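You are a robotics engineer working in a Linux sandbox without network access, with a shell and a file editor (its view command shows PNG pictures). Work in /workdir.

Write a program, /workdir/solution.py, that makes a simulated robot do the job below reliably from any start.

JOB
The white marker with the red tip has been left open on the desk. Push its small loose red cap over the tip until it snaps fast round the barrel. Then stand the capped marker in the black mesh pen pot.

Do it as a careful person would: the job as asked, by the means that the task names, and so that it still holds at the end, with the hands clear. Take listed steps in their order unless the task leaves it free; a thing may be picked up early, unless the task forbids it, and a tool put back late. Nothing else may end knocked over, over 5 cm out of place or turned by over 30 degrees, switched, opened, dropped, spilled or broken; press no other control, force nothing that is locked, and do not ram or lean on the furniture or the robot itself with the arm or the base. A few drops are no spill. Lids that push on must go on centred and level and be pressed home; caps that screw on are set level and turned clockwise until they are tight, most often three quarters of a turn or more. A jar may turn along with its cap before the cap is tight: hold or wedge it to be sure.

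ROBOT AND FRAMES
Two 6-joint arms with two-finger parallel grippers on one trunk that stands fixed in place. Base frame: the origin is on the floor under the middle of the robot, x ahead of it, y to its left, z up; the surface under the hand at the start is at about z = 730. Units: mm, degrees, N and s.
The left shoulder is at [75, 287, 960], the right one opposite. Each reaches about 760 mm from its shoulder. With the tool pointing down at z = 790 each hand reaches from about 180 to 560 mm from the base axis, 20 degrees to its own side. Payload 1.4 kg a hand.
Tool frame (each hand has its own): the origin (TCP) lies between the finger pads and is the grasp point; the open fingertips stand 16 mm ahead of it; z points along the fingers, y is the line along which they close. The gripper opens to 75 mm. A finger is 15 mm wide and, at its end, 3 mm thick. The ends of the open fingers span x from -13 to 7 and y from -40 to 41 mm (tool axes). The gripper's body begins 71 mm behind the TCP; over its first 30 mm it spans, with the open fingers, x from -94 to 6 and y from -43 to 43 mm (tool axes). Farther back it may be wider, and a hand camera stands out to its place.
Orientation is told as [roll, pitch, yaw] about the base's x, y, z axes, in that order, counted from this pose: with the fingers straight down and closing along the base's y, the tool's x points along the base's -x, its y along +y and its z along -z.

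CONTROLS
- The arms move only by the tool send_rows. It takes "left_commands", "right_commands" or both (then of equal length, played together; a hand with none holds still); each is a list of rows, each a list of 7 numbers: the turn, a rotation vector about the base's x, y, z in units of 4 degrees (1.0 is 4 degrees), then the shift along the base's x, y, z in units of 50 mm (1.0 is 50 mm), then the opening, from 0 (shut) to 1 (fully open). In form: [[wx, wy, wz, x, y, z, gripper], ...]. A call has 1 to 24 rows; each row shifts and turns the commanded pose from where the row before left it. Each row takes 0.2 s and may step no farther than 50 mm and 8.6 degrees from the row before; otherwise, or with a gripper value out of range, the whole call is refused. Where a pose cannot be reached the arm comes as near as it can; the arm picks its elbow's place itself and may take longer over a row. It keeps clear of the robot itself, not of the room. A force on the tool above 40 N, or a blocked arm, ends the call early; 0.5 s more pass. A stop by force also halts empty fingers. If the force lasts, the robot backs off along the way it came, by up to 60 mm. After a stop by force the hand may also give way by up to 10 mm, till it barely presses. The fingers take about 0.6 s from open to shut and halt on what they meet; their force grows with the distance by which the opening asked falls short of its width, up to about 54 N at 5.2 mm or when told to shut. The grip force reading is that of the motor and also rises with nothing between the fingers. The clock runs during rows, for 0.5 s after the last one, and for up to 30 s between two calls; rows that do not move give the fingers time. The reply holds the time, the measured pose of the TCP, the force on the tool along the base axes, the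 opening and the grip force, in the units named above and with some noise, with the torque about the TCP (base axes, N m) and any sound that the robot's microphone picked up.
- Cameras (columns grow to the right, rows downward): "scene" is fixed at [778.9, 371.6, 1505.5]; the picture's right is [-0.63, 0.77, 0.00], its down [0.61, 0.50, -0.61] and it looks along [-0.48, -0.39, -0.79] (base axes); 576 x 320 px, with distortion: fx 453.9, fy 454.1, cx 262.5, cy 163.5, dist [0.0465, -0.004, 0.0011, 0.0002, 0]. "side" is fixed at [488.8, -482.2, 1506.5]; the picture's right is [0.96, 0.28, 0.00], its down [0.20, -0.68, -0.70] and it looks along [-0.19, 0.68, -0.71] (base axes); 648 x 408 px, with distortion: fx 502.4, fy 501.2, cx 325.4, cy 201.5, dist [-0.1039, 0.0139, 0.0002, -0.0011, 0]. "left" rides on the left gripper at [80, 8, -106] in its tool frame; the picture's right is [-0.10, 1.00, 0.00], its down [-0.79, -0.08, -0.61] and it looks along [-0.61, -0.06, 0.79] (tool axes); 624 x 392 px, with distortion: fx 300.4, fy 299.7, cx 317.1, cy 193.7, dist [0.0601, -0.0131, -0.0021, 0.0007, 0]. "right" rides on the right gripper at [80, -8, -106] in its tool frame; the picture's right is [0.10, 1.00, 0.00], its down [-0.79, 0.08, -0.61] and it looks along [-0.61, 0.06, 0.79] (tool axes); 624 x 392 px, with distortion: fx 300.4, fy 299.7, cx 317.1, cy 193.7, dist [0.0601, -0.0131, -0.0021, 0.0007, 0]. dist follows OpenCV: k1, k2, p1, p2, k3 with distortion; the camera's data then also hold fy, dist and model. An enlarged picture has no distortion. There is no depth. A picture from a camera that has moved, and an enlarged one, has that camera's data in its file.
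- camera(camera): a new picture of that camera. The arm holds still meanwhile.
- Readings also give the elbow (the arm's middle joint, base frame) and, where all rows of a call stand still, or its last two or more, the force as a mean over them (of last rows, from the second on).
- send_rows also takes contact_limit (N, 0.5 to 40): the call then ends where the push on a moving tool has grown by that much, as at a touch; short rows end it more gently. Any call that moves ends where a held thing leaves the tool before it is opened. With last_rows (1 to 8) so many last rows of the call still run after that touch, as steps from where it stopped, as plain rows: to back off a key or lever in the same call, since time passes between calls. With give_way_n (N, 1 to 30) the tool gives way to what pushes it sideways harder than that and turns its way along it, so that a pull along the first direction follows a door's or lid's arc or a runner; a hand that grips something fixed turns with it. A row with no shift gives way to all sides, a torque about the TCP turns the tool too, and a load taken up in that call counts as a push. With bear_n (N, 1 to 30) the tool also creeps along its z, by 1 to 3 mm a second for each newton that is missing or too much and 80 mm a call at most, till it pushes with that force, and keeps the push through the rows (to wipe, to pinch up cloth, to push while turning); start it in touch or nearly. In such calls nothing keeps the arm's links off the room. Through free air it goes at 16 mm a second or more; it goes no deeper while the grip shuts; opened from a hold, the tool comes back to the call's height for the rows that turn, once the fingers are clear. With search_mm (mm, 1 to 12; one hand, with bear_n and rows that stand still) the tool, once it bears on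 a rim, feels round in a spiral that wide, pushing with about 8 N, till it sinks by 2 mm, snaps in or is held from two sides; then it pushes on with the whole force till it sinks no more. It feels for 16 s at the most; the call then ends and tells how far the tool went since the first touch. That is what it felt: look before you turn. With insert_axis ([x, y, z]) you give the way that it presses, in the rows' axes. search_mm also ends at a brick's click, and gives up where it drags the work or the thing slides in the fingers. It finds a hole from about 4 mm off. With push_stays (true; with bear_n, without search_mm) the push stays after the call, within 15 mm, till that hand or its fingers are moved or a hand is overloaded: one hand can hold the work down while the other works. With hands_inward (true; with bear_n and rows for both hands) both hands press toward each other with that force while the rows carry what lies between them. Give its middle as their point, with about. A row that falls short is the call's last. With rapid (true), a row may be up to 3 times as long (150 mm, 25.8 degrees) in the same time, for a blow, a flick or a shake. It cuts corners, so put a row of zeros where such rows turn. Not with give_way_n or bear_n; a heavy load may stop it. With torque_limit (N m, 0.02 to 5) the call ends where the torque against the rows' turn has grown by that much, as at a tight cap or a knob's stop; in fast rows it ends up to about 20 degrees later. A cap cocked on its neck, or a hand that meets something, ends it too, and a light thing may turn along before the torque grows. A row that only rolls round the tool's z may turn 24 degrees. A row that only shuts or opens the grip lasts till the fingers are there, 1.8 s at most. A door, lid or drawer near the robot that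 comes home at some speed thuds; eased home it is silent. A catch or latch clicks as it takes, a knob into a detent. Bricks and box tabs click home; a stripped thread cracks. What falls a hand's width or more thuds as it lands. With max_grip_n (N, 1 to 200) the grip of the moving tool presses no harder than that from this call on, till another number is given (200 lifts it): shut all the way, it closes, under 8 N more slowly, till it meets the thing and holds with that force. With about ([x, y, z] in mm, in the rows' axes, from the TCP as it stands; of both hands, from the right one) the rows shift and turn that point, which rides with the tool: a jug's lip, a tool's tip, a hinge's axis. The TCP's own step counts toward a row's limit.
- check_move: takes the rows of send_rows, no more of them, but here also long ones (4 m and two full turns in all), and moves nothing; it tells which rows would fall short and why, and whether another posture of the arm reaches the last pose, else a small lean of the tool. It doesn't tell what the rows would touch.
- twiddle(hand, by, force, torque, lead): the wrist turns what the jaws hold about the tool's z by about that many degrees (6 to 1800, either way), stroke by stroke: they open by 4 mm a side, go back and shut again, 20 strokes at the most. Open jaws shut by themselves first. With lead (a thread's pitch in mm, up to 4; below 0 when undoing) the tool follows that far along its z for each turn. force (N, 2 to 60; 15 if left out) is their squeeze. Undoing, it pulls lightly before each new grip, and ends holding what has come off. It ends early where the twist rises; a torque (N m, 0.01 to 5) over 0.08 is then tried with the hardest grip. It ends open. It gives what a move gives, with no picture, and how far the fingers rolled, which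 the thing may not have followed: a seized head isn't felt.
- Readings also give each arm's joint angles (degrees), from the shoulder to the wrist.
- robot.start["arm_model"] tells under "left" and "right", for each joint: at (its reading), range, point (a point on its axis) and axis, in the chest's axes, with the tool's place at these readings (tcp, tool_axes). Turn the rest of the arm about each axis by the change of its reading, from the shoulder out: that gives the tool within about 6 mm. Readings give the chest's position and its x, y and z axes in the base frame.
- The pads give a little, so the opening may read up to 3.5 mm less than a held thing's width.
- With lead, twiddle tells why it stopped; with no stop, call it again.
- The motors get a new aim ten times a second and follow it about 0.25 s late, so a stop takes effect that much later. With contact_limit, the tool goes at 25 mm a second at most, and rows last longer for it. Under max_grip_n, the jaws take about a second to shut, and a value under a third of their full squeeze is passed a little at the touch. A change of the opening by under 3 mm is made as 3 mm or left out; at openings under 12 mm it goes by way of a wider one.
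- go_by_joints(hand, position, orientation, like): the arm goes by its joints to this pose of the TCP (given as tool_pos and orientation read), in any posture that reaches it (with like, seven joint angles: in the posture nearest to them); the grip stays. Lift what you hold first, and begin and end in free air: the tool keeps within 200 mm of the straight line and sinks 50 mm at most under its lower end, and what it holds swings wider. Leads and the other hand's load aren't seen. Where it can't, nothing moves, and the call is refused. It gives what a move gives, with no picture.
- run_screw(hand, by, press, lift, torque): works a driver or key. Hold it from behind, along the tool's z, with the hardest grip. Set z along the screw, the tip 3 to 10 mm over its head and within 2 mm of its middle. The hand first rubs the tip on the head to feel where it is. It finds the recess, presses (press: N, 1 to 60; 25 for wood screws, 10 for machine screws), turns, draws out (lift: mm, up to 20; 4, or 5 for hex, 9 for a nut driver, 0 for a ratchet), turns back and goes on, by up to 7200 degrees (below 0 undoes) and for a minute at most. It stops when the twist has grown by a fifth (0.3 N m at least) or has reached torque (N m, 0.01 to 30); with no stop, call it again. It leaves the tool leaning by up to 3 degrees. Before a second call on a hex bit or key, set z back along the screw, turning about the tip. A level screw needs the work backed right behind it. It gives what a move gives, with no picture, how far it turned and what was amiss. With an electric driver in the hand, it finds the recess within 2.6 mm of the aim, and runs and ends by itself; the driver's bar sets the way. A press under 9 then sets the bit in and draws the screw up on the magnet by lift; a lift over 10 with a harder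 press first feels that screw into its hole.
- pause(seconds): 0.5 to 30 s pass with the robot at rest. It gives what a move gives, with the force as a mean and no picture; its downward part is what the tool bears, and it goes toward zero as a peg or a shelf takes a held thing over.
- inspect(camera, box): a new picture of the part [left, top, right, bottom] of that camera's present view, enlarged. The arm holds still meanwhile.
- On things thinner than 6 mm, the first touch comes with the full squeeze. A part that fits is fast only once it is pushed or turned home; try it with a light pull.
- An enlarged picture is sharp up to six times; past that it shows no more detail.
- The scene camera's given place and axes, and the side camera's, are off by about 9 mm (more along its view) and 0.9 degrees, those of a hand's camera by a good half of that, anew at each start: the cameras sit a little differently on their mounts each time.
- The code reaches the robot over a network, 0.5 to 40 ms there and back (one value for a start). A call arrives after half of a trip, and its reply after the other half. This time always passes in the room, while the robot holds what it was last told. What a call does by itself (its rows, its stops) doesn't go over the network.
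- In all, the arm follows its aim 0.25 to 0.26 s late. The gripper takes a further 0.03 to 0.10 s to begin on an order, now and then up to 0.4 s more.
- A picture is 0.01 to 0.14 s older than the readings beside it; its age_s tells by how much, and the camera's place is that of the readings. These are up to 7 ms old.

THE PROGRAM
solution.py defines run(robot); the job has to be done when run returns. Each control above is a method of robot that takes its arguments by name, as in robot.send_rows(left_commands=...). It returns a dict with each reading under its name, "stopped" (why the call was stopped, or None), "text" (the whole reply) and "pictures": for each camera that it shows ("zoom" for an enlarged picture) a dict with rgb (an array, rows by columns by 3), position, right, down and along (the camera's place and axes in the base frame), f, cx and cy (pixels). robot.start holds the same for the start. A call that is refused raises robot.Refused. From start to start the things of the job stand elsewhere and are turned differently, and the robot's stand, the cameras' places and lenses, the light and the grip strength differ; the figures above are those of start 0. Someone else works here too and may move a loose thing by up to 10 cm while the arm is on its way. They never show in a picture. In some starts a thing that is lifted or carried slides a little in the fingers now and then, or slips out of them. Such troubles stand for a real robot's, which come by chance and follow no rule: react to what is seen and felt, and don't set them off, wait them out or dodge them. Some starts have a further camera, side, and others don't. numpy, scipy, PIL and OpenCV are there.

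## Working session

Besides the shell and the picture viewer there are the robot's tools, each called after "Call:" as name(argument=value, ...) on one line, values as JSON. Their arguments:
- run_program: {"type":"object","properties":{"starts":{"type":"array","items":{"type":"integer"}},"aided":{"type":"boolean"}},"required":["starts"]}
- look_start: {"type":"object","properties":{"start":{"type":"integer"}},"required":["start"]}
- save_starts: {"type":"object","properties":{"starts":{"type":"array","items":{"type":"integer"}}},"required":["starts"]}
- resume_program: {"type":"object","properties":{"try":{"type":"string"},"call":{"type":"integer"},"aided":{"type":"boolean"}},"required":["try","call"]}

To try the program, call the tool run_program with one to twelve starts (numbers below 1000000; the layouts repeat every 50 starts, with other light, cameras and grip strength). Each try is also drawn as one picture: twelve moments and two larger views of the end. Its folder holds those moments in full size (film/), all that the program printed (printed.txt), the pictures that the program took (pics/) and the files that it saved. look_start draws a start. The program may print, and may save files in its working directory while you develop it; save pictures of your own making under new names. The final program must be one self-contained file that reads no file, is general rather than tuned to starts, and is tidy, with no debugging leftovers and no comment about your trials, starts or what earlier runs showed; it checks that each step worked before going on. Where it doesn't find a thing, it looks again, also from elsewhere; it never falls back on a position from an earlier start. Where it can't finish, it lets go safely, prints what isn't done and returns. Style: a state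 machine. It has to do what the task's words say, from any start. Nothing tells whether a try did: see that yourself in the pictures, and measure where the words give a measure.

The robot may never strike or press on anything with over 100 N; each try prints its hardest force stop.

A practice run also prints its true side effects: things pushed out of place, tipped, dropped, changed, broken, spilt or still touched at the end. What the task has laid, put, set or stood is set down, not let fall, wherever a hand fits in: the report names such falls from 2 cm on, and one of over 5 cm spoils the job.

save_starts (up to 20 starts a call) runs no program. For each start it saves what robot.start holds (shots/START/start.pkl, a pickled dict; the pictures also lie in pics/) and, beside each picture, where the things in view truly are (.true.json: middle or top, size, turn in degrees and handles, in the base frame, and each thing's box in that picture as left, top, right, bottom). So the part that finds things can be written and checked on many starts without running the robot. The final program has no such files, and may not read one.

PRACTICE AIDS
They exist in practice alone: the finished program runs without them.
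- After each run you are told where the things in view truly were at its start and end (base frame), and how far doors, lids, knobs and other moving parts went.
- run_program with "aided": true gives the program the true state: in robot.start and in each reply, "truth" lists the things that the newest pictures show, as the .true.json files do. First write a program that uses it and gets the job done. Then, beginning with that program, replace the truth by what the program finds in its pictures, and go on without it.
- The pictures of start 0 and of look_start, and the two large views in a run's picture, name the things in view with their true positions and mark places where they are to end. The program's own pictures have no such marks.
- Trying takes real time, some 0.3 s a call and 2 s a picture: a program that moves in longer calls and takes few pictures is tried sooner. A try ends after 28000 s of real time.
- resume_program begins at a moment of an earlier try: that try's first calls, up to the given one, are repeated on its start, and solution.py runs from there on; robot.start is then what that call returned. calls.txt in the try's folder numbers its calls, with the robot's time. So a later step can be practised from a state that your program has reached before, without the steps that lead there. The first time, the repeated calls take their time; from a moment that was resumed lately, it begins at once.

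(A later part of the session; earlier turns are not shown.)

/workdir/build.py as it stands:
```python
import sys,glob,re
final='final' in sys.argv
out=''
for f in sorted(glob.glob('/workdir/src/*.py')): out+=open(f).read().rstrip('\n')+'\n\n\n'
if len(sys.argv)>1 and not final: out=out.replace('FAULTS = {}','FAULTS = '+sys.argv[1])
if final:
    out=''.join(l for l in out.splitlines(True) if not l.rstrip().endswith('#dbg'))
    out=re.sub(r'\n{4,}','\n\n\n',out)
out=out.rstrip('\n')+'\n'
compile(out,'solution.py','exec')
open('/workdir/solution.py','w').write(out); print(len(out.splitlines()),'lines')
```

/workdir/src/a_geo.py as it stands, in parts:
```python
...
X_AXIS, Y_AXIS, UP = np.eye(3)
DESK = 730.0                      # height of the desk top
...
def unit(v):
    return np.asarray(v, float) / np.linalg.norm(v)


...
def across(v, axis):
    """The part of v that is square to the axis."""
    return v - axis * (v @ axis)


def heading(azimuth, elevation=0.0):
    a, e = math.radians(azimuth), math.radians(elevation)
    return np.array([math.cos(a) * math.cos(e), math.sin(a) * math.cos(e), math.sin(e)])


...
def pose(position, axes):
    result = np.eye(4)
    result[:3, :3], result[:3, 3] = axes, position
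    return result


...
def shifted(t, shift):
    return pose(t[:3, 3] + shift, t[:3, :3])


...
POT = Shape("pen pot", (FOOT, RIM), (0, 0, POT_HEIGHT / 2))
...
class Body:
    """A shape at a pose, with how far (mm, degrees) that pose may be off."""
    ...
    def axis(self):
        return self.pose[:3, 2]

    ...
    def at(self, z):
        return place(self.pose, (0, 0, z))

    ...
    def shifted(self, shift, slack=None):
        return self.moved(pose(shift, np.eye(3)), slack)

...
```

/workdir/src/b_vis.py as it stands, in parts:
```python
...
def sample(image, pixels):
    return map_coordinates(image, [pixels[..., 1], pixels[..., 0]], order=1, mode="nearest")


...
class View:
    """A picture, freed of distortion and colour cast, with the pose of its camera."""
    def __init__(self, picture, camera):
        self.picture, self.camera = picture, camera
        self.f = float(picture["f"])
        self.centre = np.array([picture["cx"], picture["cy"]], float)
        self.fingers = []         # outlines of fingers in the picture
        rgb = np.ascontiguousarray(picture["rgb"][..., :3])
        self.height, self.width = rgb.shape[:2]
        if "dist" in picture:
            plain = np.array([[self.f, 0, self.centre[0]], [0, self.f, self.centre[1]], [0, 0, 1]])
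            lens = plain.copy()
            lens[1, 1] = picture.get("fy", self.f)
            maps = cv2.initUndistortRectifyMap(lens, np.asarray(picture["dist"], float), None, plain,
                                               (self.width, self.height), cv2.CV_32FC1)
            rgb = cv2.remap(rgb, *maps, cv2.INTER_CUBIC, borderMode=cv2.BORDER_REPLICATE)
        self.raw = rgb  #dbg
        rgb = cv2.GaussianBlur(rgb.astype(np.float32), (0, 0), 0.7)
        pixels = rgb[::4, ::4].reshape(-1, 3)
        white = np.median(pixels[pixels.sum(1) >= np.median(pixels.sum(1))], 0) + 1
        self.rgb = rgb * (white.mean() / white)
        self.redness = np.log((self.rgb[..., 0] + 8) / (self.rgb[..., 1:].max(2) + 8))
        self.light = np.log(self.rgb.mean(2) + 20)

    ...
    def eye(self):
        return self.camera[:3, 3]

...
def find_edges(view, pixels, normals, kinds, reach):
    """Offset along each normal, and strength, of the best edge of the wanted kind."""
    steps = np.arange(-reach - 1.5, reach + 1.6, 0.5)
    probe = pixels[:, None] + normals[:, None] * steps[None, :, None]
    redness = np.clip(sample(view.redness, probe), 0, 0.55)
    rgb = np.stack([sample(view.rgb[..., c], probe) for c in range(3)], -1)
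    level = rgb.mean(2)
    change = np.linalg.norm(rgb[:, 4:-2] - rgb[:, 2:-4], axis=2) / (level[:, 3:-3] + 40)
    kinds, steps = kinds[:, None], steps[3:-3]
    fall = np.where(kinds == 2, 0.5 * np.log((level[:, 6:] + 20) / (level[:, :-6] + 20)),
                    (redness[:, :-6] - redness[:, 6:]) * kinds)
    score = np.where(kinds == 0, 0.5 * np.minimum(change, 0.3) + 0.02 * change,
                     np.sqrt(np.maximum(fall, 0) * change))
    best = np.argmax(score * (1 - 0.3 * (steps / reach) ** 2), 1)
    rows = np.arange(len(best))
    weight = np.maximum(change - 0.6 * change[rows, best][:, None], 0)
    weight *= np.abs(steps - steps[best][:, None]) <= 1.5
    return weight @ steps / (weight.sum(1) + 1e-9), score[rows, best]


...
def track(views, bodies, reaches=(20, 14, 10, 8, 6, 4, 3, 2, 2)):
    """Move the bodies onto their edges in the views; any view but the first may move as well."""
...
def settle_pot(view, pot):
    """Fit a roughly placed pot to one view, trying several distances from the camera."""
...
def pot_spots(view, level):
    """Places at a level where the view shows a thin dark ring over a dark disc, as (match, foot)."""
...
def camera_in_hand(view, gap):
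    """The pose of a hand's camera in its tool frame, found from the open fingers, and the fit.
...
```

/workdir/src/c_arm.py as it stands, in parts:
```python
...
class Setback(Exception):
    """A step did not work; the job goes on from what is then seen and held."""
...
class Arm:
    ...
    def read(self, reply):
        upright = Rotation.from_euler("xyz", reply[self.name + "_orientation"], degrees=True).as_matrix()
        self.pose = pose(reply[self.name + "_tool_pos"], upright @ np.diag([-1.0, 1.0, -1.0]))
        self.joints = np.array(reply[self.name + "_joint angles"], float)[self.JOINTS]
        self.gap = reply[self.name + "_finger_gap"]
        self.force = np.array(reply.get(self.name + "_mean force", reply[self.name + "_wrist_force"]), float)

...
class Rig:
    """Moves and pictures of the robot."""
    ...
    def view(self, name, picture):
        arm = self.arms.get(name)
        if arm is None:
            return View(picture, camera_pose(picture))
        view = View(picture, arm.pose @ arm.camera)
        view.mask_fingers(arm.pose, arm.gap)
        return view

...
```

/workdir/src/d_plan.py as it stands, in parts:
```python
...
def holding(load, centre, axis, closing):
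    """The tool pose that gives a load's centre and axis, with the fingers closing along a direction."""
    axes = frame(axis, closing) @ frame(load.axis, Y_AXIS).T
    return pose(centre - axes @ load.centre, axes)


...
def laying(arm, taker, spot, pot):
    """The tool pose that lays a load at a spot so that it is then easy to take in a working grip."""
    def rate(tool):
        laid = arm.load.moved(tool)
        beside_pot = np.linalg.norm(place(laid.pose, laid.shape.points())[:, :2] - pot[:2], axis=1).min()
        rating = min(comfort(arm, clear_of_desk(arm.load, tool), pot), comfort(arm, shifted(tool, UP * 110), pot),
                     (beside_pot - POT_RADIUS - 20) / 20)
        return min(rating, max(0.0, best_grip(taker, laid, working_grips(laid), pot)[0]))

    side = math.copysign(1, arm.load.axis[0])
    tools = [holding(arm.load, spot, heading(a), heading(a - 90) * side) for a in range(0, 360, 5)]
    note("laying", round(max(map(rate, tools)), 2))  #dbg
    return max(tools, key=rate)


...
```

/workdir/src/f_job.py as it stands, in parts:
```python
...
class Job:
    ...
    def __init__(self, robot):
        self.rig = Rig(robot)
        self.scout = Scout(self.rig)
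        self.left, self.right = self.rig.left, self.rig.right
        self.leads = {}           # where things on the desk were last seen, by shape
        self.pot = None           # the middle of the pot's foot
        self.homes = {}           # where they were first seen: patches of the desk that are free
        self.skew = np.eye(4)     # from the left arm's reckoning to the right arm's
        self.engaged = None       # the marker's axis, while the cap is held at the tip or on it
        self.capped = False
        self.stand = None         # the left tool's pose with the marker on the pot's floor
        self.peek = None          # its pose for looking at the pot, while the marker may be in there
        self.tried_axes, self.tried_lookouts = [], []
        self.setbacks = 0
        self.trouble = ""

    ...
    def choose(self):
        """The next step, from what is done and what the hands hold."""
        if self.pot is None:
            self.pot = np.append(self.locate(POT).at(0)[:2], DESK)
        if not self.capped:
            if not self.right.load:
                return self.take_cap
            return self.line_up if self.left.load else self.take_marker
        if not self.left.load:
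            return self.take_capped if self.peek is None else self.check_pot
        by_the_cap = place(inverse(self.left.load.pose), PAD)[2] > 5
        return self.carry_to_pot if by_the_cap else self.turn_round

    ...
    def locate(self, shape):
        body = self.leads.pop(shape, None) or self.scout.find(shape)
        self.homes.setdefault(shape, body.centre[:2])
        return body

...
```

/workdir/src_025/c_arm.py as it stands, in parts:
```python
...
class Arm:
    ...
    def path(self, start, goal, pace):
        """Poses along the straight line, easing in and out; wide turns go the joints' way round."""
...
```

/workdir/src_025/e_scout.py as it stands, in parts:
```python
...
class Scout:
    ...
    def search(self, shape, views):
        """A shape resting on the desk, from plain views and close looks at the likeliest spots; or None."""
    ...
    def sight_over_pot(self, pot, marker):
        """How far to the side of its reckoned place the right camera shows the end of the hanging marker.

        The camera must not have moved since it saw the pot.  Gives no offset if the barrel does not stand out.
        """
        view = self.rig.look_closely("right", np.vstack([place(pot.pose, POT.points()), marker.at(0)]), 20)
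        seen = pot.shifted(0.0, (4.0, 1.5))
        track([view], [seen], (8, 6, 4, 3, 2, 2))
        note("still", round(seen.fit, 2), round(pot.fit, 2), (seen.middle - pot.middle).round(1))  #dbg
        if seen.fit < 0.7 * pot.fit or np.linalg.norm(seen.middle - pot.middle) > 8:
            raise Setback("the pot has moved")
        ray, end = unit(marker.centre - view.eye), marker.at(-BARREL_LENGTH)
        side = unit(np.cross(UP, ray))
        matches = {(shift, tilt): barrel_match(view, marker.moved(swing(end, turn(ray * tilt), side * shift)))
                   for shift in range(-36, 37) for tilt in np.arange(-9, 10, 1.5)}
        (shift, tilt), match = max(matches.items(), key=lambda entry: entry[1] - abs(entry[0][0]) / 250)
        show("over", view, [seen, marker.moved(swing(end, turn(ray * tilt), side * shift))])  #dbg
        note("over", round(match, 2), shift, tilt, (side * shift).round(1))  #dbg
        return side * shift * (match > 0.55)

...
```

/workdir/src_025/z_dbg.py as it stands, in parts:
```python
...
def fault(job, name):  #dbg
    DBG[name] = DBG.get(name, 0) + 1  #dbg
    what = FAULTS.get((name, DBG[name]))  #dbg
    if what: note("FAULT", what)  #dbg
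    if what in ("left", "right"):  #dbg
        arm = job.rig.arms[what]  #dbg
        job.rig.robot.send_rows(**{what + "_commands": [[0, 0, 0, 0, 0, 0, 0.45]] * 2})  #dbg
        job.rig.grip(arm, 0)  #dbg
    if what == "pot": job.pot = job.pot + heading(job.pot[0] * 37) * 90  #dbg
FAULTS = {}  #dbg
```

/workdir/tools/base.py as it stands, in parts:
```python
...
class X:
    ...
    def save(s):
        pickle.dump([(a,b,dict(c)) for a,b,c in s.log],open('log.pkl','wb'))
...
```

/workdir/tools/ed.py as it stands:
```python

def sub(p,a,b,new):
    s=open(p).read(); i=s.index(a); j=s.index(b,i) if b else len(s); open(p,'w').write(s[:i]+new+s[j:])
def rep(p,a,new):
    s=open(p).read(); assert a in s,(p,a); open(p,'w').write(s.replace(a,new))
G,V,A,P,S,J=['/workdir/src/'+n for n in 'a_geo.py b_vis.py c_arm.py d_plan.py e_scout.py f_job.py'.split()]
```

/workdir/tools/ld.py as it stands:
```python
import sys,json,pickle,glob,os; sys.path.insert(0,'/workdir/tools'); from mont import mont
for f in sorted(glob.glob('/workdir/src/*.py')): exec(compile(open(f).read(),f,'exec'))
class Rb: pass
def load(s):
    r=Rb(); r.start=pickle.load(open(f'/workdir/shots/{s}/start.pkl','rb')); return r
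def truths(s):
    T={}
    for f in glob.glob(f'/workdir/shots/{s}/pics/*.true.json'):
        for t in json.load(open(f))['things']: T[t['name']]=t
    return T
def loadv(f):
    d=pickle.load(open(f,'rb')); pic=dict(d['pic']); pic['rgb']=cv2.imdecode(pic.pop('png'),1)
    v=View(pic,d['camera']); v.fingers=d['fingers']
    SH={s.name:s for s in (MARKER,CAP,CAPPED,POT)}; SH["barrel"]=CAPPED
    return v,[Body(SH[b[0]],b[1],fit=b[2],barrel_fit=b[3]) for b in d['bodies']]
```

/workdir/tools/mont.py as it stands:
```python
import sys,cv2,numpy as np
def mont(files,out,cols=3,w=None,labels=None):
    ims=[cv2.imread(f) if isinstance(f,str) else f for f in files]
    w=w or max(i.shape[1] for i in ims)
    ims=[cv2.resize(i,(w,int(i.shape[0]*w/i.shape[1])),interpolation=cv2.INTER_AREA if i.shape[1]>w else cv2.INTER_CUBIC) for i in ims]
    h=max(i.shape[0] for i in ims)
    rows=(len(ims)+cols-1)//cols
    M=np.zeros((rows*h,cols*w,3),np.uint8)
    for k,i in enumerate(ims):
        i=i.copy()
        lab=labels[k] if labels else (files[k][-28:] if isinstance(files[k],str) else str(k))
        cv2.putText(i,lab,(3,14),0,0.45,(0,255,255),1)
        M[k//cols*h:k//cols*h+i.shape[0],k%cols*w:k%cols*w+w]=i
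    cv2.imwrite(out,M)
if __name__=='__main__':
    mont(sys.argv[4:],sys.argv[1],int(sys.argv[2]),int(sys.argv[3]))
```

```bash
cd /workdir && cat > /tmp/e1.py <<'EOF'
exec(open('/workdir/tools/ed.py').read())
rep(P,'''    tools = [holding(arm.load, spot, heading(a), heading(a - 90) * side) for a in range(0, 360, 5)]
''','''    tools = [holding(arm.load, spot + unit(across(spot - pot, UP)) * away, heading(a), heading(a - 90) * side)
             for away in (0, 30) for a in range(0, 360, 5)]
''')
rep(P,'that lays a load at a spot so that','that lays a load near a spot so that')
EOF
python3 /tmp/e1.py; python3 tools/t23.py | cut -c1-80 | tail -3; python3 build.py
```

```text
6 [366. -21.] [626.  30.] [1. 1. 1. 1. 1. 1. 1. 1.] 0 0 359 (array([ 32.,  49., 
9 [317.  79.] [645. 193.] [1. 1. 1. 1. 1. 1. 1. 1.] 0 -20 378 (array([ 10.,  26.
21 [366.  79.] [476. 270.] [1. 1. 1. 1. 1. 1. 1. 1.] 0 -20 378 (array([15., 35.,
1681 lines
```

Call:
run_program(starts=[24,28,29,30,31,32,33,34], aided=true)

```text
start 24: the program ran to its end; ended at 180 s after 164 calls; force stops 0; side effects: none; picture: runs/027_start24/film.png
truly, at the start (base frame, mm): marker middle [416.0, -21.0, 739.0], turned -90.0 degrees; pen pot middle [722.0, 90.0, 779.0], turned 50.0 degrees; marker cap middle [500.0, -182.0, 750.0], turned -90.0 degrees; ink pad lid middle [410.0, 240.0, 742.0], turned to -0.0 degrees (shut 0.0, open 170.0); ink pad middle [414.0, 240.0, 735.0], turned -90.0 degrees; headphones middle [450.0, -420.0, 767.0], turned -70.0 degrees; dial middle [600.0, -120.0, 778.0], turned to 0.0 degrees (shut 0.0, open 355.0); kitchen timer middle [600.0, -120.0, 747.0], turned -90.0 degrees
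truly, at the end (base frame, mm): marker middle [722.0, 92.0, 797.0], turned 68.0 degrees; pen pot middle [721.0, 90.0, 779.0], turned 51.0 degrees; marker cap middle [723.0, 91.0, 849.0], turned -65.0 degrees; dial middle [600.0, -120.0, 778.0], turned to 0.0 degrees (shut 0.0, open 355.0); kitchen timer middle [600.0, -120.0, 747.0], turned -90.0 degrees; ink pad lid middle [410.0, 240.0, 742.0], turned to -0.0 degrees (shut 0.0, open 170.0); ink pad middle [414.0, 240.0, 735.0], turned -90.0 degrees; pencil middle [630.0, -300.0, 734.0], turned -80.0 degrees; headphones middle [450.0, -420.0, 767.0], turned -70.0 degrees; eraser middle [610.0, -380.0, 736.0], turned -65.0 degrees; stapler arm middle [811.0, -60.0, 771.0], turned to -0.0 degrees (shut 0.0, open 9.0); rubber stamp middle [800.0, 180.0, 769.0], turned 0.0 degrees; stapler middle [810.0, -60.0, 746.0], turned -10.0 degrees; hole punch lever middle [830.0, -241.0, 788.0], turned to -0.0 degrees (shut 0.0, open 16.0)
truly, parts that move: ink pad lid turns from 0 (shut) to 170 (open) degrees: -0 at the start, -0 to -0 on the way, -0 at the end; dial turns from 0 (shut) to 355 (open) degrees: 0 at the start, 0 to 0 on the way, 0 at the end; hole punch lever turns from 0 (shut) to 16 (open) degrees: -0 at the start, -0 to -0 on the way, -0 at the end; stapler arm turns from 0 (shut) to 9 (open) degrees: -0 at the start, -0 to -0 on the way, -0 at the end
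Done: the capped marker stands in the pot.

start 28: the program ran to its end; ended at 173 s after 147 calls; force stops 0; side effects: none; picture: runs/027_start28/film.png
truly, at the start (base frame, mm): marker middle [366.0, 29.0, 739.0], turned -90.0 degrees; pen pot middle [684.0, 101.0, 779.0], turned -136.0 degrees; ink pad lid middle [360.0, 290.0, 742.0], turned to -0.0 degrees (shut 0.0, open 170.0); ink pad middle [364.0, 290.0, 735.0], turned -90.0 degrees; marker cap middle [450.0, -132.0, 750.0], turned -90.0 degrees; dial middle [550.0, -70.0, 778.0], turned to 0.0 degrees (shut 0.0, open 355.0); kitchen timer middle [550.0, -70.0, 747.0], turned -90.0 degrees; headphones middle [400.0, -370.0, 767.0], turned -70.0 degrees; desk bell middle [340.0, 510.0, 761.0], turned -90.0 degrees
truly, at the end (base frame, mm): marker middle [684.0, 105.0, 797.0], turned 75.0 degrees; pen pot middle [684.0, 101.0, 779.0], turned -136.0 degrees; marker cap middle [684.0, 104.0, 849.0], turned -69.0 degrees; dial middle [550.0, -70.0, 778.0], turned to 0.0 degrees (shut 0.0, open 355.0); kitchen timer middle [550.0, -70.0, 747.0], turned -90.0 degrees; stapler arm middle [761.0, -10.0, 771.0], turned to -0.0 degrees (shut 0.0, open 9.0); stapler middle [760.0, -10.0, 746.0], turned -10.0 degrees; rubber stamp middle [750.0, 230.0, 769.0], turned 0.0 degrees; ink pad lid middle [360.0, 290.0, 742.0], turned to -0.0 degrees (shut 0.0, open 170.0); ink pad middle [364.0, 290.0, 735.0], turned -90.0 degrees; pencil middle [580.0, -250.0, 734.0], turned -80.0 degrees; hole punch lever middle [780.0, -191.0, 788.0], turned to -0.0 degrees (shut 0.0, open 16.0); headphones middle [400.0, -370.0, 767.0], turned -70.0 degrees; hole punch middle [790.0, -190.0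, 749.0], turned -85.0 degrees; eraser middle [560.0, -330.0, 736.0], turned -65.0 degrees
truly, parts that move: ink pad lid turns from 0 (shut) to 170 (open) degrees: -0 at the start, -0 to -0 on the way, -0 at the end; dial turns from 0 (shut) to 355 (open) degrees: 0 at the start, 0 to 0 on the way, 0 at the end; hole punch lever turns from 0 (shut) to 16 (open) degrees: -0 at the start, -0 to -0 on the way, -0 at the end; stapler arm turns from 0 (shut) to 9 (open) degrees: -0 at the start, -0 to -0 on the way, -0 at the end
Done: the capped marker stands in the pot.

start 29: the program ran to its end; ended at 168 s after 145 calls; force stops 0; side effects: none; picture: runs/027_start29/film.png
truly, at the start (base frame, mm): marker middle [366.0, 79.0, 739.0], turned -90.0 degrees; pen pot middle [535.0, 189.0, 779.0], turned -24.0 degrees; ink pad lid middle [360.0, 340.0, 742.0], turned to -0.0 degrees (shut 0.0, open 170.0); ink pad middle [364.0, 340.0, 735.0], turned -90.0 degrees; marker cap middle [450.0, -82.0, 750.0], turned -90.0 degrees; headphones middle [400.0, -320.0, 767.0], turned -70.0 degrees; dial middle [550.0, -20.0, 778.0], turned to 0.0 degrees (shut 0.0, open 355.0); kitchen timer middle [550.0, -20.0, 747.0], turned -90.0 degrees; desk bell middle [340.0, 560.0, 761.0], turned -90.0 degrees; pencil middle [580.0, -200.0, 734.0], turned -80.0 degrees; eraser middle [560.0, -280.0, 736.0], turned -65.0 degrees
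truly, at the end (base frame, mm): marker middle [535.0, 187.0, 797.0], turned 67.0 degrees; pen pot middle [535.0, 189.0, 779.0], turned -24.0 degrees; marker cap middle [536.0, 186.0, 849.0], turned -66.0 degrees; dial middle [550.0, -20.0, 778.0], turned to 0.0 degrees (shut 0.0, open 355.0); kitchen timer middle [550.0, -20.0, 747.0], turned -90.0 degrees; ink pad lid middle [360.0, 340.0, 742.0], turned to -0.0 degrees (shut 0.0, open 170.0); ink pad middle [364.0, 340.0, 735.0], turned -90.0 degrees; pencil middle [580.0, -200.0, 734.0], turned -80.0 degrees; headphones middle [400.0, -320.0, 767.0], turned -70.0 degrees; eraser middle [560.0, -280.0, 736.0], turned -65.0 degrees; stapler arm middle [761.0, 40.0, 771.0], turned to -0.0 degrees (shut 0.0, open 9.0); hole punch lever middle [780.0, -141.0, 788.0], turned to -0.0 degrees (shut 0.0, open 16.0)
truly, parts that move: ink pad lid turns from 0 (shut) to 170 (open) degrees: -0 at the start, -0 to -0 on the way, -0 at the end; dial turns from 0 (shut) to 355 (open) degrees: 0 at the start, 0 to 0 on the way, 0 at the end; hole punch lever turns from 0 (shut) to 16 (open) degrees: -0 at the start, -0 to -0 on the way, -0 at the end; stapler arm turns from 0 (shut) to 9 (open) degrees: -0 at the start, -0 to -0 on the way, -0 at the end
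Done: the capped marker stands in the pot.

start 30: the program ran to its end; ended at 173 s after 153 calls; force stops 0; side effects: none; picture: runs/027_start30/film.png
truly, at the start (base frame, mm): marker middle [366.0, 29.0, 739.0], turned -90.0 degrees; pen pot middle [565.0, 93.0, 779.0], turned -155.0 degrees; ink pad lid middle [360.0, 290.0, 742.0], turned to -0.0 degrees (shut 0.0, open 170.0); ink pad middle [364.0, 290.0, 735.0], turned -90.0 degrees; marker cap middle [450.0, -132.0, 750.0], turned -90.0 degrees; dial middle [550.0, -70.0, 778.0], turned to 0.0 degrees (shut 0.0, open 355.0); headphones middle [400.0, -370.0, 767.0], turned -70.0 degrees; kitchen timer middle [550.0, -70.0, 747.0], turned -90.0 degrees
truly, at the end (base frame, mm): marker middle [557.0, 91.0, 797.0], turned 63.0 degrees; pen pot middle [565.0, 93.0, 779.0], turned -155.0 degrees; dial middle [550.0, -70.0, 778.0], turned to 0.0 degrees (shut 0.0, open 355.0); marker cap middle [558.0, 90.0, 849.0], turned -66.0 degrees; kitchen timer middle [550.0, -70.0, 747.0], turned -90.0 degrees; pencil middle [580.0, -250.0, 734.0], turned -80.0 degrees; eraser middle [560.0, -330.0, 736.0], turned -65.0 degrees; ink pad lid middle [360.0, 290.0, 742.0], turned to -0.0 degrees (shut 0.0, open 170.0); ink pad middle [364.0, 290.0, 735.0], turned -90.0 degrees; headphones middle [400.0, -370.0, 767.0], turned -70.0 degrees; hole punch lever middle [780.0, -191.0, 788.0], turned to -0.0 degrees (shut 0.0, open 16.0); stapler arm middle [761.0, -10.0, 771.0], turned to -0.0 degrees (shut 0.0, open 9.0); stapler middle [760.0, -10.0, 746.0], turned -10.0 degrees; hole punch middle [790.0, -190.0, 749.0], turned -85.0 degrees; calculator middle [670.0, -400.0, 740.0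], turned -98.0 degrees
truly, parts that move: ink pad lid turns from 0 (shut) to 170 (open) degrees: -0 at the start, -0 to -0 on the way, -0 at the end; dial turns from 0 (shut) to 355 (open) degrees: 0 at the start, 0 to 0 on the way, 0 at the end; hole punch lever turns from 0 (shut) to 16 (open) degrees: -0 at the start, -0 to -0 on the way, -0 at the end; stapler arm turns from 0 (shut) to 9 (open) degrees: -0 at the start, -0 to -0 on the way, -0 at the end
Done: the capped marker stands in the pot.

start 31: the program ran to its end; ended at 169 s after 146 calls; force stops 0; side effects: none; picture: runs/027_start31/film.png
truly, at the start (base frame, mm): marker middle [317.0, 29.0, 739.0], turned -90.0 degrees; pen pot middle [578.0, 140.0, 779.0], turned 21.0 degrees; marker cap middle [400.0, -132.0, 750.0], turned -90.0 degrees; ink pad lid middle [310.0, 290.0, 742.0], turned to -0.0 degrees (shut 0.0, open 170.0); dial middle [500.0, -70.0, 778.0], turned to 0.0 degrees (shut 0.0, open 355.0); ink pad middle [314.0, 290.0, 735.0], turned -90.0 degrees; headphones middle [350.0, -370.0, 767.0], turned -70.0 degrees; kitchen timer middle [500.0, -70.0, 747.0], turned -90.0 degrees; pencil middle [530.0, -250.0, 734.0], turned -80.0 degrees; eraser middle [510.0, -330.0, 736.0], turned -65.0 degrees
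truly, at the end (base frame, mm): marker middle [578.0, 142.0, 797.0], turned 45.0 degrees; pen pot middle [578.0, 140.0, 779.0], turned 21.0 degrees; marker cap middle [577.0, 140.0, 849.0], turned -96.0 degrees; dial middle [500.0, -70.0, 778.0], turned to 0.0 degrees (shut 0.0, open 355.0); kitchen timer middle [500.0, -70.0, 747.0], turned -90.0 degrees; ink pad lid middle [310.0, 290.0, 742.0], turned to -0.0 degrees (shut 0.0, open 170.0); ink pad middle [314.0, 290.0, 735.0], turned -90.0 degrees; pencil middle [530.0, -250.0, 734.0], turned -80.0 degrees; stapler arm middle [711.0, -10.0, 771.0], turned to -0.0 degrees (shut 0.0, open 9.0); rubber stamp middle [700.0, 230.0, 769.0], turned 0.0 degrees; eraser middle [510.0, -330.0, 736.0], turned -65.0 degrees; stapler middle [710.0, -10.0, 746.0], turned -10.0 degrees; headphones middle [350.0, -370.0, 767.0], turned -70.0 degrees; hole punch lever middle [730.0, -191.0, 788.0], turned to -0.0 degrees (shut 0.0, open 16.0); hole punch middle [740.0, -190.0, 749.0], turned -85.0 degrees
truly, parts that move: ink pad lid turns from 0 (shut) to 170 (open) degrees: -0 at the start, -0 to -0 on the way, -0 at the end; dial turns from 0 (shut) to 355 (open) degrees: 0 at the start, 0 to 0 on the way, 0 at the end; hole punch lever turns from 0 (shut) to 16 (open) degrees: -0 at the start, -0 to -0 on the way, -0 at the end; stapler arm turns from 0 (shut) to 9 (open) degrees: -0 at the start, -0 to -0 on the way, -0 at the end
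Done: the capped marker stands in the pot.

start 32: the program ran to its end; ended at 188 s after 180 calls; force stops 0; side effects: none; picture: runs/027_start32/film.png
truly, at the start (base frame, mm): marker middle [367.0, 29.0, 739.0], turned -90.0 degrees; pen pot middle [628.0, 247.0, 779.0], turned -4.0 degrees; ink pad lid middle [360.0, 290.0, 742.0], turned to -0.0 degrees (shut 0.0, open 170.0); ink pad middle [364.0, 290.0, 735.0], turned -90.0 degrees; marker cap middle [450.0, -132.0, 750.0], turned -90.0 degrees; dial middle [550.0, -70.0, 778.0], turned to 0.0 degrees (shut 0.0, open 355.0); kitchen timer middle [550.0, -70.0, 747.0], turned -90.0 degrees; headphones middle [400.0, -370.0, 767.0], turned -70.0 degrees; desk bell middle [340.0, 510.0, 761.0], turned -90.0 degrees
truly, at the end (base frame, mm): marker middle [614.0, 235.0, 797.0], turned 42.0 degrees; pen pot middle [628.0, 247.0, 779.0], turned -4.0 degrees; marker cap middle [614.0, 234.0, 849.0], turned -92.0 degrees; ink pad lid middle [360.0, 290.0, 742.0], turned to -0.0 degrees (shut 0.0, open 170.0); ink pad middle [364.0, 290.0, 735.0], turned -90.0 degrees; dial middle [550.0, -70.0, 778.0], turned to 0.0 degrees (shut 0.0, open 355.0); desk bell middle [340.0, 510.0, 761.0], turned -90.0 degrees; kitchen timer middle [550.0, -70.0, 747.0], turned -90.0 degrees; pencil middle [580.0, -250.0, 734.0], turned -80.0 degrees; letter tray middle [730.0, 430.0, 762.0], turned -90.0 degrees; headphones middle [400.0, -370.0, 767.0], turned -70.0 degrees; rubber stamp middle [750.0, 230.0, 769.0], turned 0.0 degrees; eraser middle [560.0, -330.0, 736.0], turned -65.0 degrees; stapler arm middle [761.0, -10.0, 771.0], turned to -0.0 degrees (shut 0.0, open 9.0); hole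 punch lever middle [780.0, -191.0, 788.0], turned to -0.0 degrees (shut 0.0, open 16.0)
truly, parts that move: ink pad lid turns from 0 (shut) to 170 (open) degrees: -0 at the start, -0 to -0 on the way, -0 at the end; dial turns from 0 (shut) to 355 (open) degrees: 0 at the start, 0 to 0 on the way, 0 at the end; hole punch lever turns from 0 (shut) to 16 (open) degrees: -0 at the start, -0 to -0 on the way, -0 at the end; stapler arm turns from 0 (shut) to 9 (open) degrees: -0 at the start, -0 to -0 on the way, -0 at the end
Done: the capped marker stands in the pot.

start 33: the program ran to its end; ended at 186 s after 169 calls; force stops 0; side effects: none; picture: runs/027_start33/film.png
truly, at the start (base frame, mm): marker middle [367.0, 29.0, 739.0], turned -90.0 degrees; pen pot middle [569.0, 91.0, 779.0], turned 22.0 degrees; marker cap middle [450.0, -132.0, 750.0], turned -90.0 degrees; ink pad lid middle [360.0, 290.0, 742.0], turned to -0.0 degrees (shut 0.0, open 170.0); headphones middle [400.0, -370.0, 767.0], turned -70.0 degrees; ink pad middle [364.0, 290.0, 735.0], turned -90.0 degrees; dial middle [550.0, -70.0, 778.0], turned to 0.0 degrees (shut 0.0, open 355.0); kitchen timer middle [550.0, -70.0, 747.0], turned -90.0 degrees; pencil middle [580.0, -250.0, 734.0], turned -80.0 degrees; eraser middle [560.0, -330.0, 736.0], turned -65.0 degrees
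truly, at the end (base frame, mm): marker middle [586.0, 84.0, 797.0], turned -148.0 degrees; pen pot middle [569.0, 91.0, 779.0], turned 22.0 degrees; dial middle [550.0, -70.0, 778.0], turned to 0.0 degrees (shut 0.0, open 355.0); marker cap middle [598.0, 75.0, 847.0], turned -65.0 degrees; kitchen timer middle [550.0, -70.0, 747.0], turned -90.0 degrees; pencil middle [580.0, -250.0, 734.0], turned -80.0 degrees; ink pad lid middle [360.0, 290.0, 742.0], turned to -0.0 degrees (shut 0.0, open 170.0); ink pad middle [364.0, 290.0, 735.0], turned -90.0 degrees; eraser middle [560.0, -330.0, 736.0], turned -65.0 degrees; headphones middle [400.0, -370.0, 767.0], turned -70.0 degrees; hole punch lever middle [780.0, -191.0, 788.0], turned to -0.0 degrees (shut 0.0, open 16.0); stapler arm middle [761.0, -10.0, 771.0], turned to -0.0 degrees (shut 0.0, open 9.0); stapler middle [760.0, -10.0, 746.0], turned -10.0 degrees; hole punch middle [790.0, -190.0, 749.0], turned -85.0 degrees; calculator middle [670.0, -400.0, 740.0], turned -98.0 degrees; rubber stamp middle [750.0, 230.0, 769.0], turned 0.0 degrees
truly, parts that move: ink pad lid turns from 0 (shut) to 170 (open) degrees: -0 at the start, -0 to -0 on the way, -0 at the end; dial turns from 0 (shut) to 355 (open) degrees: 0 at the start, 0 to 0 on the way, 0 at the end; hole punch lever turns from 0 (shut) to 16 (open) degrees: -0 at the start, -0 to -0 on the way, -0 at the end; stapler arm turns from 0 (shut) to 9 (open) degrees: -0 at the start, -0 to -0 on the way, -0 at the end
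Done: the capped marker stands in the pot.

start 34: the program ran to its end; ended at 173 s after 144 calls; force stops 0; side effects: none; picture: runs/027_start34/film.png
truly, at the start (base frame, mm): marker middle [366.0, -21.0, 739.0], turned -90.0 degrees; pen pot middle [643.0, 39.0, 779.0], turned -112.0 degrees; marker cap middle [450.0, -182.0, 750.0], turned -90.0 degrees; ink pad lid middle [360.0, 240.0, 742.0], turned to -0.0 degrees (shut 0.0, open 170.0); ink pad middle [364.0, 240.0, 735.0], turned -90.0 degrees; dial middle [550.0, -120.0, 778.0], turned to 0.0 degrees (shut 0.0, open 355.0); headphones middle [400.0, -420.0, 767.0], turned -70.0 degrees; kitchen timer middle [550.0, -120.0, 747.0], turned -90.0 degrees; pencil middle [580.0, -300.0, 734.0], turned -80.0 degrees; eraser middle [560.0, -380.0, 736.0], turned -65.0 degrees
truly, at the end (base frame, mm): marker middle [639.0, 29.0, 797.0], turned -13.0 degrees; pen pot middle [643.0, 39.0, 779.0], turned -112.0 degrees; dial middle [550.0, -120.0, 778.0], turned to 0.0 degrees (shut 0.0, open 355.0); kitchen timer middle [550.0, -120.0, 747.0], turned -90.0 degrees; marker cap middle [640.0, 30.0, 849.0], turned 34.0 degrees; pencil middle [580.0, -300.0, 734.0], turned -80.0 degrees; eraser middle [560.0, -380.0, 736.0], turned -65.0 degrees; hole punch lever middle [780.0, -241.0, 788.0], turned to -0.0 degrees (shut 0.0, open 16.0); stapler arm middle [761.0, -60.0, 771.0], turned to -0.0 degrees (shut 0.0, open 9.0); ink pad lid middle [360.0, 240.0, 742.0], turned to -0.0 degrees (shut 0.0, open 170.0); ink pad middle [364.0, 240.0, 735.0], turned -90.0 degrees; stapler middle [760.0, -60.0, 746.0], turned -10.0 degrees; hole punch middle [790.0, -240.0, 749.0],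 turned -85.0 degrees; headphones middle [400.0, -420.0, 767.0], turned -70.0 degrees; calculator middle [670.0, -450.0, 740.0], turned -98.0 degrees; rubber stamp middle [750.0, 180.0, 769.0], turned 0.0 degrees
truly, parts that move: ink pad lid turns from 0 (shut) to 170 (open) degrees: -0 at the start, -0 to -0 on the way, -0 at the end; dial turns from 0 (shut) to 355 (open) degrees: 0 at the start, 0 to 0 on the way, 0 at the end; hole punch lever turns from 0 (shut) to 16 (open) degrees: -0 at the start, -0 to -0 on the way, -0 at the end; stapler arm turns from 0 (shut) to 9 (open) degrees: -0 at the start, -0 to -0 on the way, -0 at the end
Done: the capped marker stands in the pot.
```

```bash
cd /workdir && python3 tools/rep.py 8 | cut -c1-240; cp -r src src_027
```

```text
027_start24 | Done | sight [0.91, 0.91] joint [0.87, 0.93, 0.84, 0.91] snap 10.0 pot 0.8 0.85 0.89 0.82 [[-9, 6, 139], [-2, 3, 139], [-2, 3, 19]] over 0.99/8 1.0/0 | left 0.96 [  6.   2. 116.] 4
027_start28 | Done | sight [0.91, 0.91] joint [0.9, 0.85, 0.9] snap 13.0 pot 0.89 0.89 0.89 0.79 [[4, -5, 132], [2, 1, 19]] over 0.57/-6 | left 0.97 [  4.   5. 117.] 3
027_start29 | Done | sight [0.7, 0.89] joint [0.95, 0.93] snap 10.0 pot 0.76 0.91 0.85 0.79 [[0, -4, 131], [3, -4, 19]] over 0.95/0 | left 0.96 [  7.  -1. 115.] 1
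027_start30 | Done | sight [0.87, 0.88] joint [0.96, 0.97] snap 13.0 pot 0.87 0.88 0.89 0.81 [[-9, 1, 141], [-3, -2, 138], [-2, -2, 19]] over 0.99/10 1.0/1 | left 0.96 [ -3.  -2. 117.] 6
     take_marker held marker 1.0 0.17 moved [ 1.5  0.5 -6.1] 13.3 in tool [15.4  0.4  5.2] [ 0.97  0.02 -0.22]
027_start31 | Done | sight [0.77, 0.93] joint [0.82, 0.87] snap 10.0 pot 0.87 0.88 0.84 0.8 [[-11, 4, 138], [-5, 1, 136], [-4, 3, 19]] over 0.99/8 1.0/0 | left 0.91 [  2.   2. 118.] 2
027_start32 | Done | sight [0.91, 0.91] joint [0.92, 0.92] snap 10.0 pot 0.66 0.42 0.39 0.53 0.47 0.58 0.4 0.43 0.26 0.4 0.61 0.4 0.41 0.26 0.46 0.81 0.65 0.65 0.69 [[-12, -7, 136], [-6, -14, 136], [-8, -12, 19]] over 0.77/8 0.81/-2 | left 
     carry_to_pot SETBACK the pot is no longer where it was seen
     carry_to_pot SETBACK the pot is no longer where it was seen
     carry_to_pot SETBACK the pot is no longer where it was seen
027_start33 | Done | sight [0.0, 0.82] joint [0.85, 0.92, 0.93] snap 13.0 pot 0.89 0.89 0.9 0.83 [[3, -2, 133], [12, -3, 19]] over 1.0/3 | left 0.95 [ 30. -14. 116.] 15
     take_marker SETBACK the marker is no longer where it was seen
027_start34 | Done | sight [0.87, 0.88] joint [0.92, 0.9] snap 10.0 pot 0.91 0.89 0.91 0.85 [[-5, -4, 144], [-7, -3, 19]] over 0.83/-6 | left 1.0 [ -5.  -9. 119.] 5
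```

```bash
cd /workdir && grep "^pot\|^==\|^SETB\|^in pot" runs/027_start32/log.txt | sed -n '1,60p' | grep -A40 carry | cut -c1-120; ls runs/027_start32/*_pot.jpg | wc -l; python3 tools/mont.py viz/m.png 3 520 $(ls runs/027_start32/*_pot.jpg | sed -n '1p;2p;6p;7p;11p;12p;16p;17p;19p')
```

```text
== carry_to_pot 123.2
pot right 0.57 [625. 218. 694.] 0.42 [664. 244. 662.] [-0.08 -0.04  1.  ]
pot right 0.54 [602. 195. 712.] 0.39 [666. 246. 660.] [-0.08 -0.04  1.  ]
pot right 0.42 [568. 148. 766.] 0.53 [655. 237. 669.] [-0.03 -0.    1.  ]
pot right 0.41 [582. 160. 748.] 0.47 [660. 241. 664.] [-0.03 -0.02  1.  ]
SETBACK the pot is no longer where it was seen
== recover 131.6
== choose 134.8
pot side 0.78 [625. 250. 730.] 0.58 [622. 251. 728.] [-0.    0.01  1.  ]
== carry_to_pot 134.8
pot right 0.62 [625. 232. 694.] 0.4 [650. 270. 658.] [-0.01 -0.11  0.99]
pot right 0.6 [608. 208. 712.] 0.43 [655. 269. 657.] [-0.06 -0.09  0.99]
pot right 0.39 [745. 208. 694.] 0.26 [840. 307. 612.] [ 0.19 -0.03  0.98]
pot right 0.38 [592. 190. 730.] 0.4 [654. 267. 659.] [-0.05 -0.08  1.  ]
SETBACK the pot is no longer where it was seen
== recover 140.0
== choose 143.1
pot side 0.85 [625. 250. 730.] 0.61 [622. 251. 727.] [-0.    0.02  1.  ]
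== carry_to_pot 143.1
pot right 0.62 [620. 222. 694.] 0.4 [650. 272. 652.] [-0.06 -0.15  0.99]
pot right 0.59 [602. 198. 712.] 0.41 [651. 273. 649.] [-0.03 -0.11  0.99]
pot right 0.42 [732. 195. 694.] 0.26 [827. 302. 612.] [ 0.24 -0.06  0.97]
pot right 0.39 [575. 140. 748.] 0.46 [651. 274. 650.] [-0.04 -0.14  0.99]
SETBACK the pot is no longer where it was seen
== recover 148.4
== choose 151.7
pot left 0.77 [642. 255. 694.] 0.81 [613. 252. 713.] [ 0.05 -0.02  1.  ]
== carry_to_pot 151.7
pot right 0.47 [620. 225. 694.] 0.65 [624. 232. 692.] [0.05 0.01 1.  ]
pot left 0.78 [625. 238. 712.] 0.65 [616. 237. 718.] [0.01 0.05 1.  ]
== lower 167.1
== check_pot 182.3
pot left 0.72 [628. 232. 712.] 0.69 [616. 238. 719.] [0.04 0.03 1.  ]
in pot left 0.94 [-10. -14. 117.] 5
19
```

View /workdir/viz/m.png

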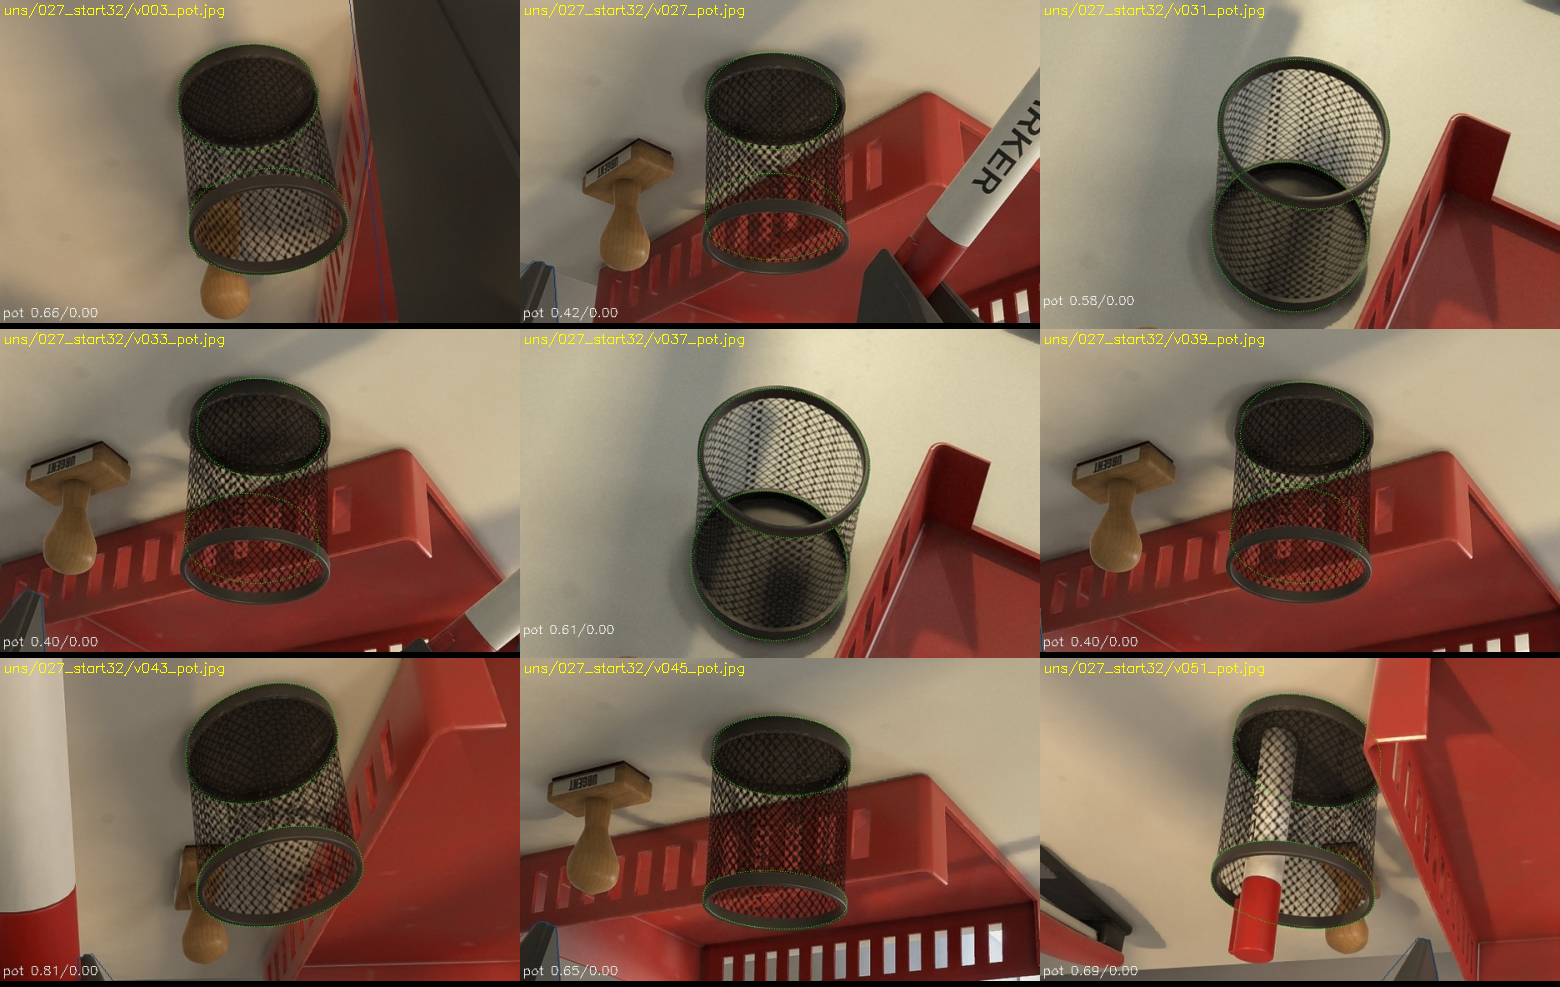

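```bash
cd /workdir && cat > tools/t24.py <<'EOF'
exec(open('/workdir/tools/ld.py').read())
note=lambda *a:None
import re
out=[]
for d in sorted(glob.glob('/workdir/runs/02[1-9]*')):
    if not os.path.exists(d+'/log.txt'): continue
    L=[l for l in open(d+'/log.txt') if l.startswith('pot ')]
    fs=sorted(glob.glob(d+'/v*_pot.pkl'))
    if len(L)!=len(fs): continue
    for l,f in zip(L,fs):
        spot=np.array([float(x) for x in re.search(r'\[(.*?)\]',l).group(1).split()])
        v,(pot,)=loadv(f)
        q=settle_pot(v,Body(POT,pose(spot,np.eye(3)),(25.,3.)))
        out.append((pot.fit,q.fit))
        mv=np.linalg.norm(q.at(97)-pot.at(97))
        if mv>4 or q.fit<0.7: print(f[14:],l.split()[1],round(pot.fit,2),round(q.fit,2),round(mv),q.at(0).round(),q.axis.round(2))
o=np.array(out); print(len(o),o.mean(0))
EOF
cat > /tmp/e1.py <<'EOF'
exec(open('/workdir/tools/ed.py').read())
rep(V,'self.light = np.log(self.rgb.mean(2) + 20)','self.light = np.log(self.rgb.max(2) + 20)')
sub(V,'    level = rgb.mean(2)\n','    score = np.where','''    light = sample(view.light, probe)
    change = np.linalg.norm(rgb[:, 4:-2] - rgb[:, 2:-4], axis=2) / (rgb.mean(2)[:, 3:-3] + 40)
    kinds, steps = kinds[:, None], steps[3:-3]
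    fall = np.where(kinds == 2, 0.5 * (light[:, 6:] - light[:, :-6]), (redness[:, :-6] - redness[:, 6:]) * kinds)
''')
EOF
python3 /tmp/e1.py; python3 tools/t24.py
```

```text
021_start14/v050_pot.pkl left 0.73 0.71 8 [461. 165. 730.] [-0.02  0.05  1.  ]
023_start20/v040_pot.pkl left 0.63 0.68 1 [616.  -1. 731.] [-0.01  0.04  1.  ]
023_start21/v003_pot.pkl left 0.69 0.69 0 [480. 266. 730.] [0.03 0.01 1.  ]
023_start23/v003_pot.pkl side 0.62 0.63 0 [528. 261. 731.] [-0.06  0.05  1.  ]
025_start24/v051_pot.pkl left 0.65 0.83 27 [728.  95. 735.] [-0.01 -0.02  1.  ]
027_start32/v003_pot.pkl left 0.66 0.67 1 [607. 248. 708.] [ 0.01 -0.01  1.  ]
027_start32/v027_pot.pkl right 0.42 0.72 52 [627. 214. 697.] [-0.    0.03  1.  ]
027_start32/v028_pot.pkl right 0.39 0.87 55 [625. 213. 698.] [0.02 0.04 1.  ]
027_start32/v029_pot.pkl right 0.53 0.82 43 [626. 213. 697.] [0.01 0.04 1.  ]
027_start32/v030_pot.pkl right 0.47 0.82 51 [626. 213. 697.] [0.01 0.03 1.  ]
027_start32/v031_pot.pkl side 0.58 0.59 0 [622. 251. 728.] [-0.    0.01  1.  ]
027_start32/v033_pot.pkl right 0.4 0.91 61 [620. 223. 702.] [0.04 0.03 1.  ]
027_start32/v034_pot.pkl right 0.43 0.91 62 [620. 223. 702.] [0.04 0.03 1.  ]
027_start32/v035_pot.pkl right 0.26 0.25 5 [841. 307. 613.] [ 0.15 -0.05  0.99]
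027_start32/v036_pot.pkl right 0.4 0.89 60 [620. 223. 702.] [0.04 0.03 1.  ]
027_start32/v037_pot.pkl side 0.61 0.61 0 [622. 250. 727.] [-0.    0.02  1.  ]
027_start32/v039_pot.pkl right 0.4 0.87 62 [617. 221. 697.] [0.04 0.03 1.  ]
027_start32/v040_pot.pkl right 0.41 0.89 68 [617. 221. 697.] [0.04 0.03 1.  ]
027_start32/v041_pot.pkl right 0.26 0.27 17 [836. 311. 604.] [ 0.24 -0.05  0.97]
027_start32/v042_pot.pkl right 0.46 0.38 3 [651. 274. 649.] [-0.02 -0.12  0.99]
027_start32/v045_pot.pkl right 0.65 0.81 5 [622. 228. 695.] [0.04 0.02 1.  ]
027_start32/v046_pot.pkl left 0.65 0.63 0 [616. 237. 718.] [0.01 0.05 1.  ]
027_start32/v051_pot.pkl left 0.69 0.69 0 [616. 238. 719.] [0.04 0.03 1.  ]
114 [0.78173176 0.82012356]
```

```bash
cd /workdir && cat > /tmp/t.py <<'EOF'
import sys,glob,pickle,json
src=sys.argv[1]
for f in sorted(glob.glob(f'/workdir/{src}/*.py')): exec(compile(open(f).read(),f,'exec'))
class Rb: pass
out=[];ps=[]
for s in range(0,60,2):
    r=Rb(); r.start=pickle.load(open(f'/workdir/shots/{s}/start.pkl','rb')); rig=Rig(r)
    for a in rig.arms.values():
        c,fit=camera_in_hand(View(r.start['pictures'][a.name],a.nominal_camera),a.gap); out.append([fit,*c[:3,3]])
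    T={t['name']:t for f in glob.glob(f'/workdir/shots/{s}/pics/*.true.json') for t in json.load(open(f))['things']}
    pot=np.array(T['pen pot']['centre'])
    leads=sorted([(m,n,np.linalg.norm((sp-pot)[:2])) for n,p in r.start['pictures'].items() for m,sp in pot_spots(rig.view(n,p),DESK)],key=lambda e:-e[0])
    ps.append((max([m for m,n,d in leads if d<60],default=0),max([m for m,n,d in leads if d>=60],default=0)))
np.save(f'/tmp/cal_{src}.npy',out); ps=np.array(ps); print(src,np.sort(np.array(out)[:,0])[:5].round(2),np.sort(ps[:,0])[:5].round(2),np.sort(ps[:,1])[-5:].round(2))
EOF
python3 /tmp/t.py src & python3 /tmp/t.py src_027; wait; python3 -c "
import numpy as np
a=np.load('/tmp/cal_src.npy');b=np.load('/tmp/cal_src_027.npy');print(np.abs(a-b).max(0).round(2))"
```

```text
src_027 [0.8  0.84 0.85 0.88 0.88] [0.75 0.76 0.77 0.78 0.8 ] [0.47 0.48 0.49 0.5  0.5 ]
src [0.83 0.86 0.86 0.89 0.9 ] [0.74 0.76 0.83 0.84 0.84] [0.46 0.48 0.5  0.5  0.51]
[0.07 0.33 0.66 0.47]
```

```bash
cd /workdir && cat > /tmp/e1.py <<'EOF'
exec(open('/workdir/tools/ed.py').read())
rep(J,'''        self.pot = None           # the middle of the pot's foot
''','''        self.pot = None           # the middle of the pot's foot, as last seen
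        self.pot_known = False
''')
rep(J,'''        if self.pot is None:
            self.pot = np.append(self.locate(POT).at(0)[:2], DESK)
''','''        if not self.pot_known:
            self.pot, self.pot_known = np.append(self.locate(POT).at(0)[:2], DESK), True
''')
rep(J,'''            self.pot = None
            raise Setback("the pot is no longer''','''            self.pot_known = False
            raise Setback("the pot is no longer''')
rep(S,'''        seen = pot.shifted(0.0, (4.0, 1.5))
        track([view], [seen], (8, 6, 4, 3, 2, 2))
''','''        seen = pot.shifted(0.0, (4.0, 1.5))
        if view:
            track([view], [seen], (8, 6, 4, 3, 2, 2))
''')
rep('/workdir/src/z_dbg.py','''    if what == "pot":''','''    if what == "quit": job.setbacks = 99; raise Setback("forced")  #dbg
    if what == "pot":''')
EOF
python3 /tmp/e1.py; python3 build.py "{('slide_on',1):'left',('carry_to_pot',1):'pot',('lower',1):'quit'}"
```

```text
1683 lines
```

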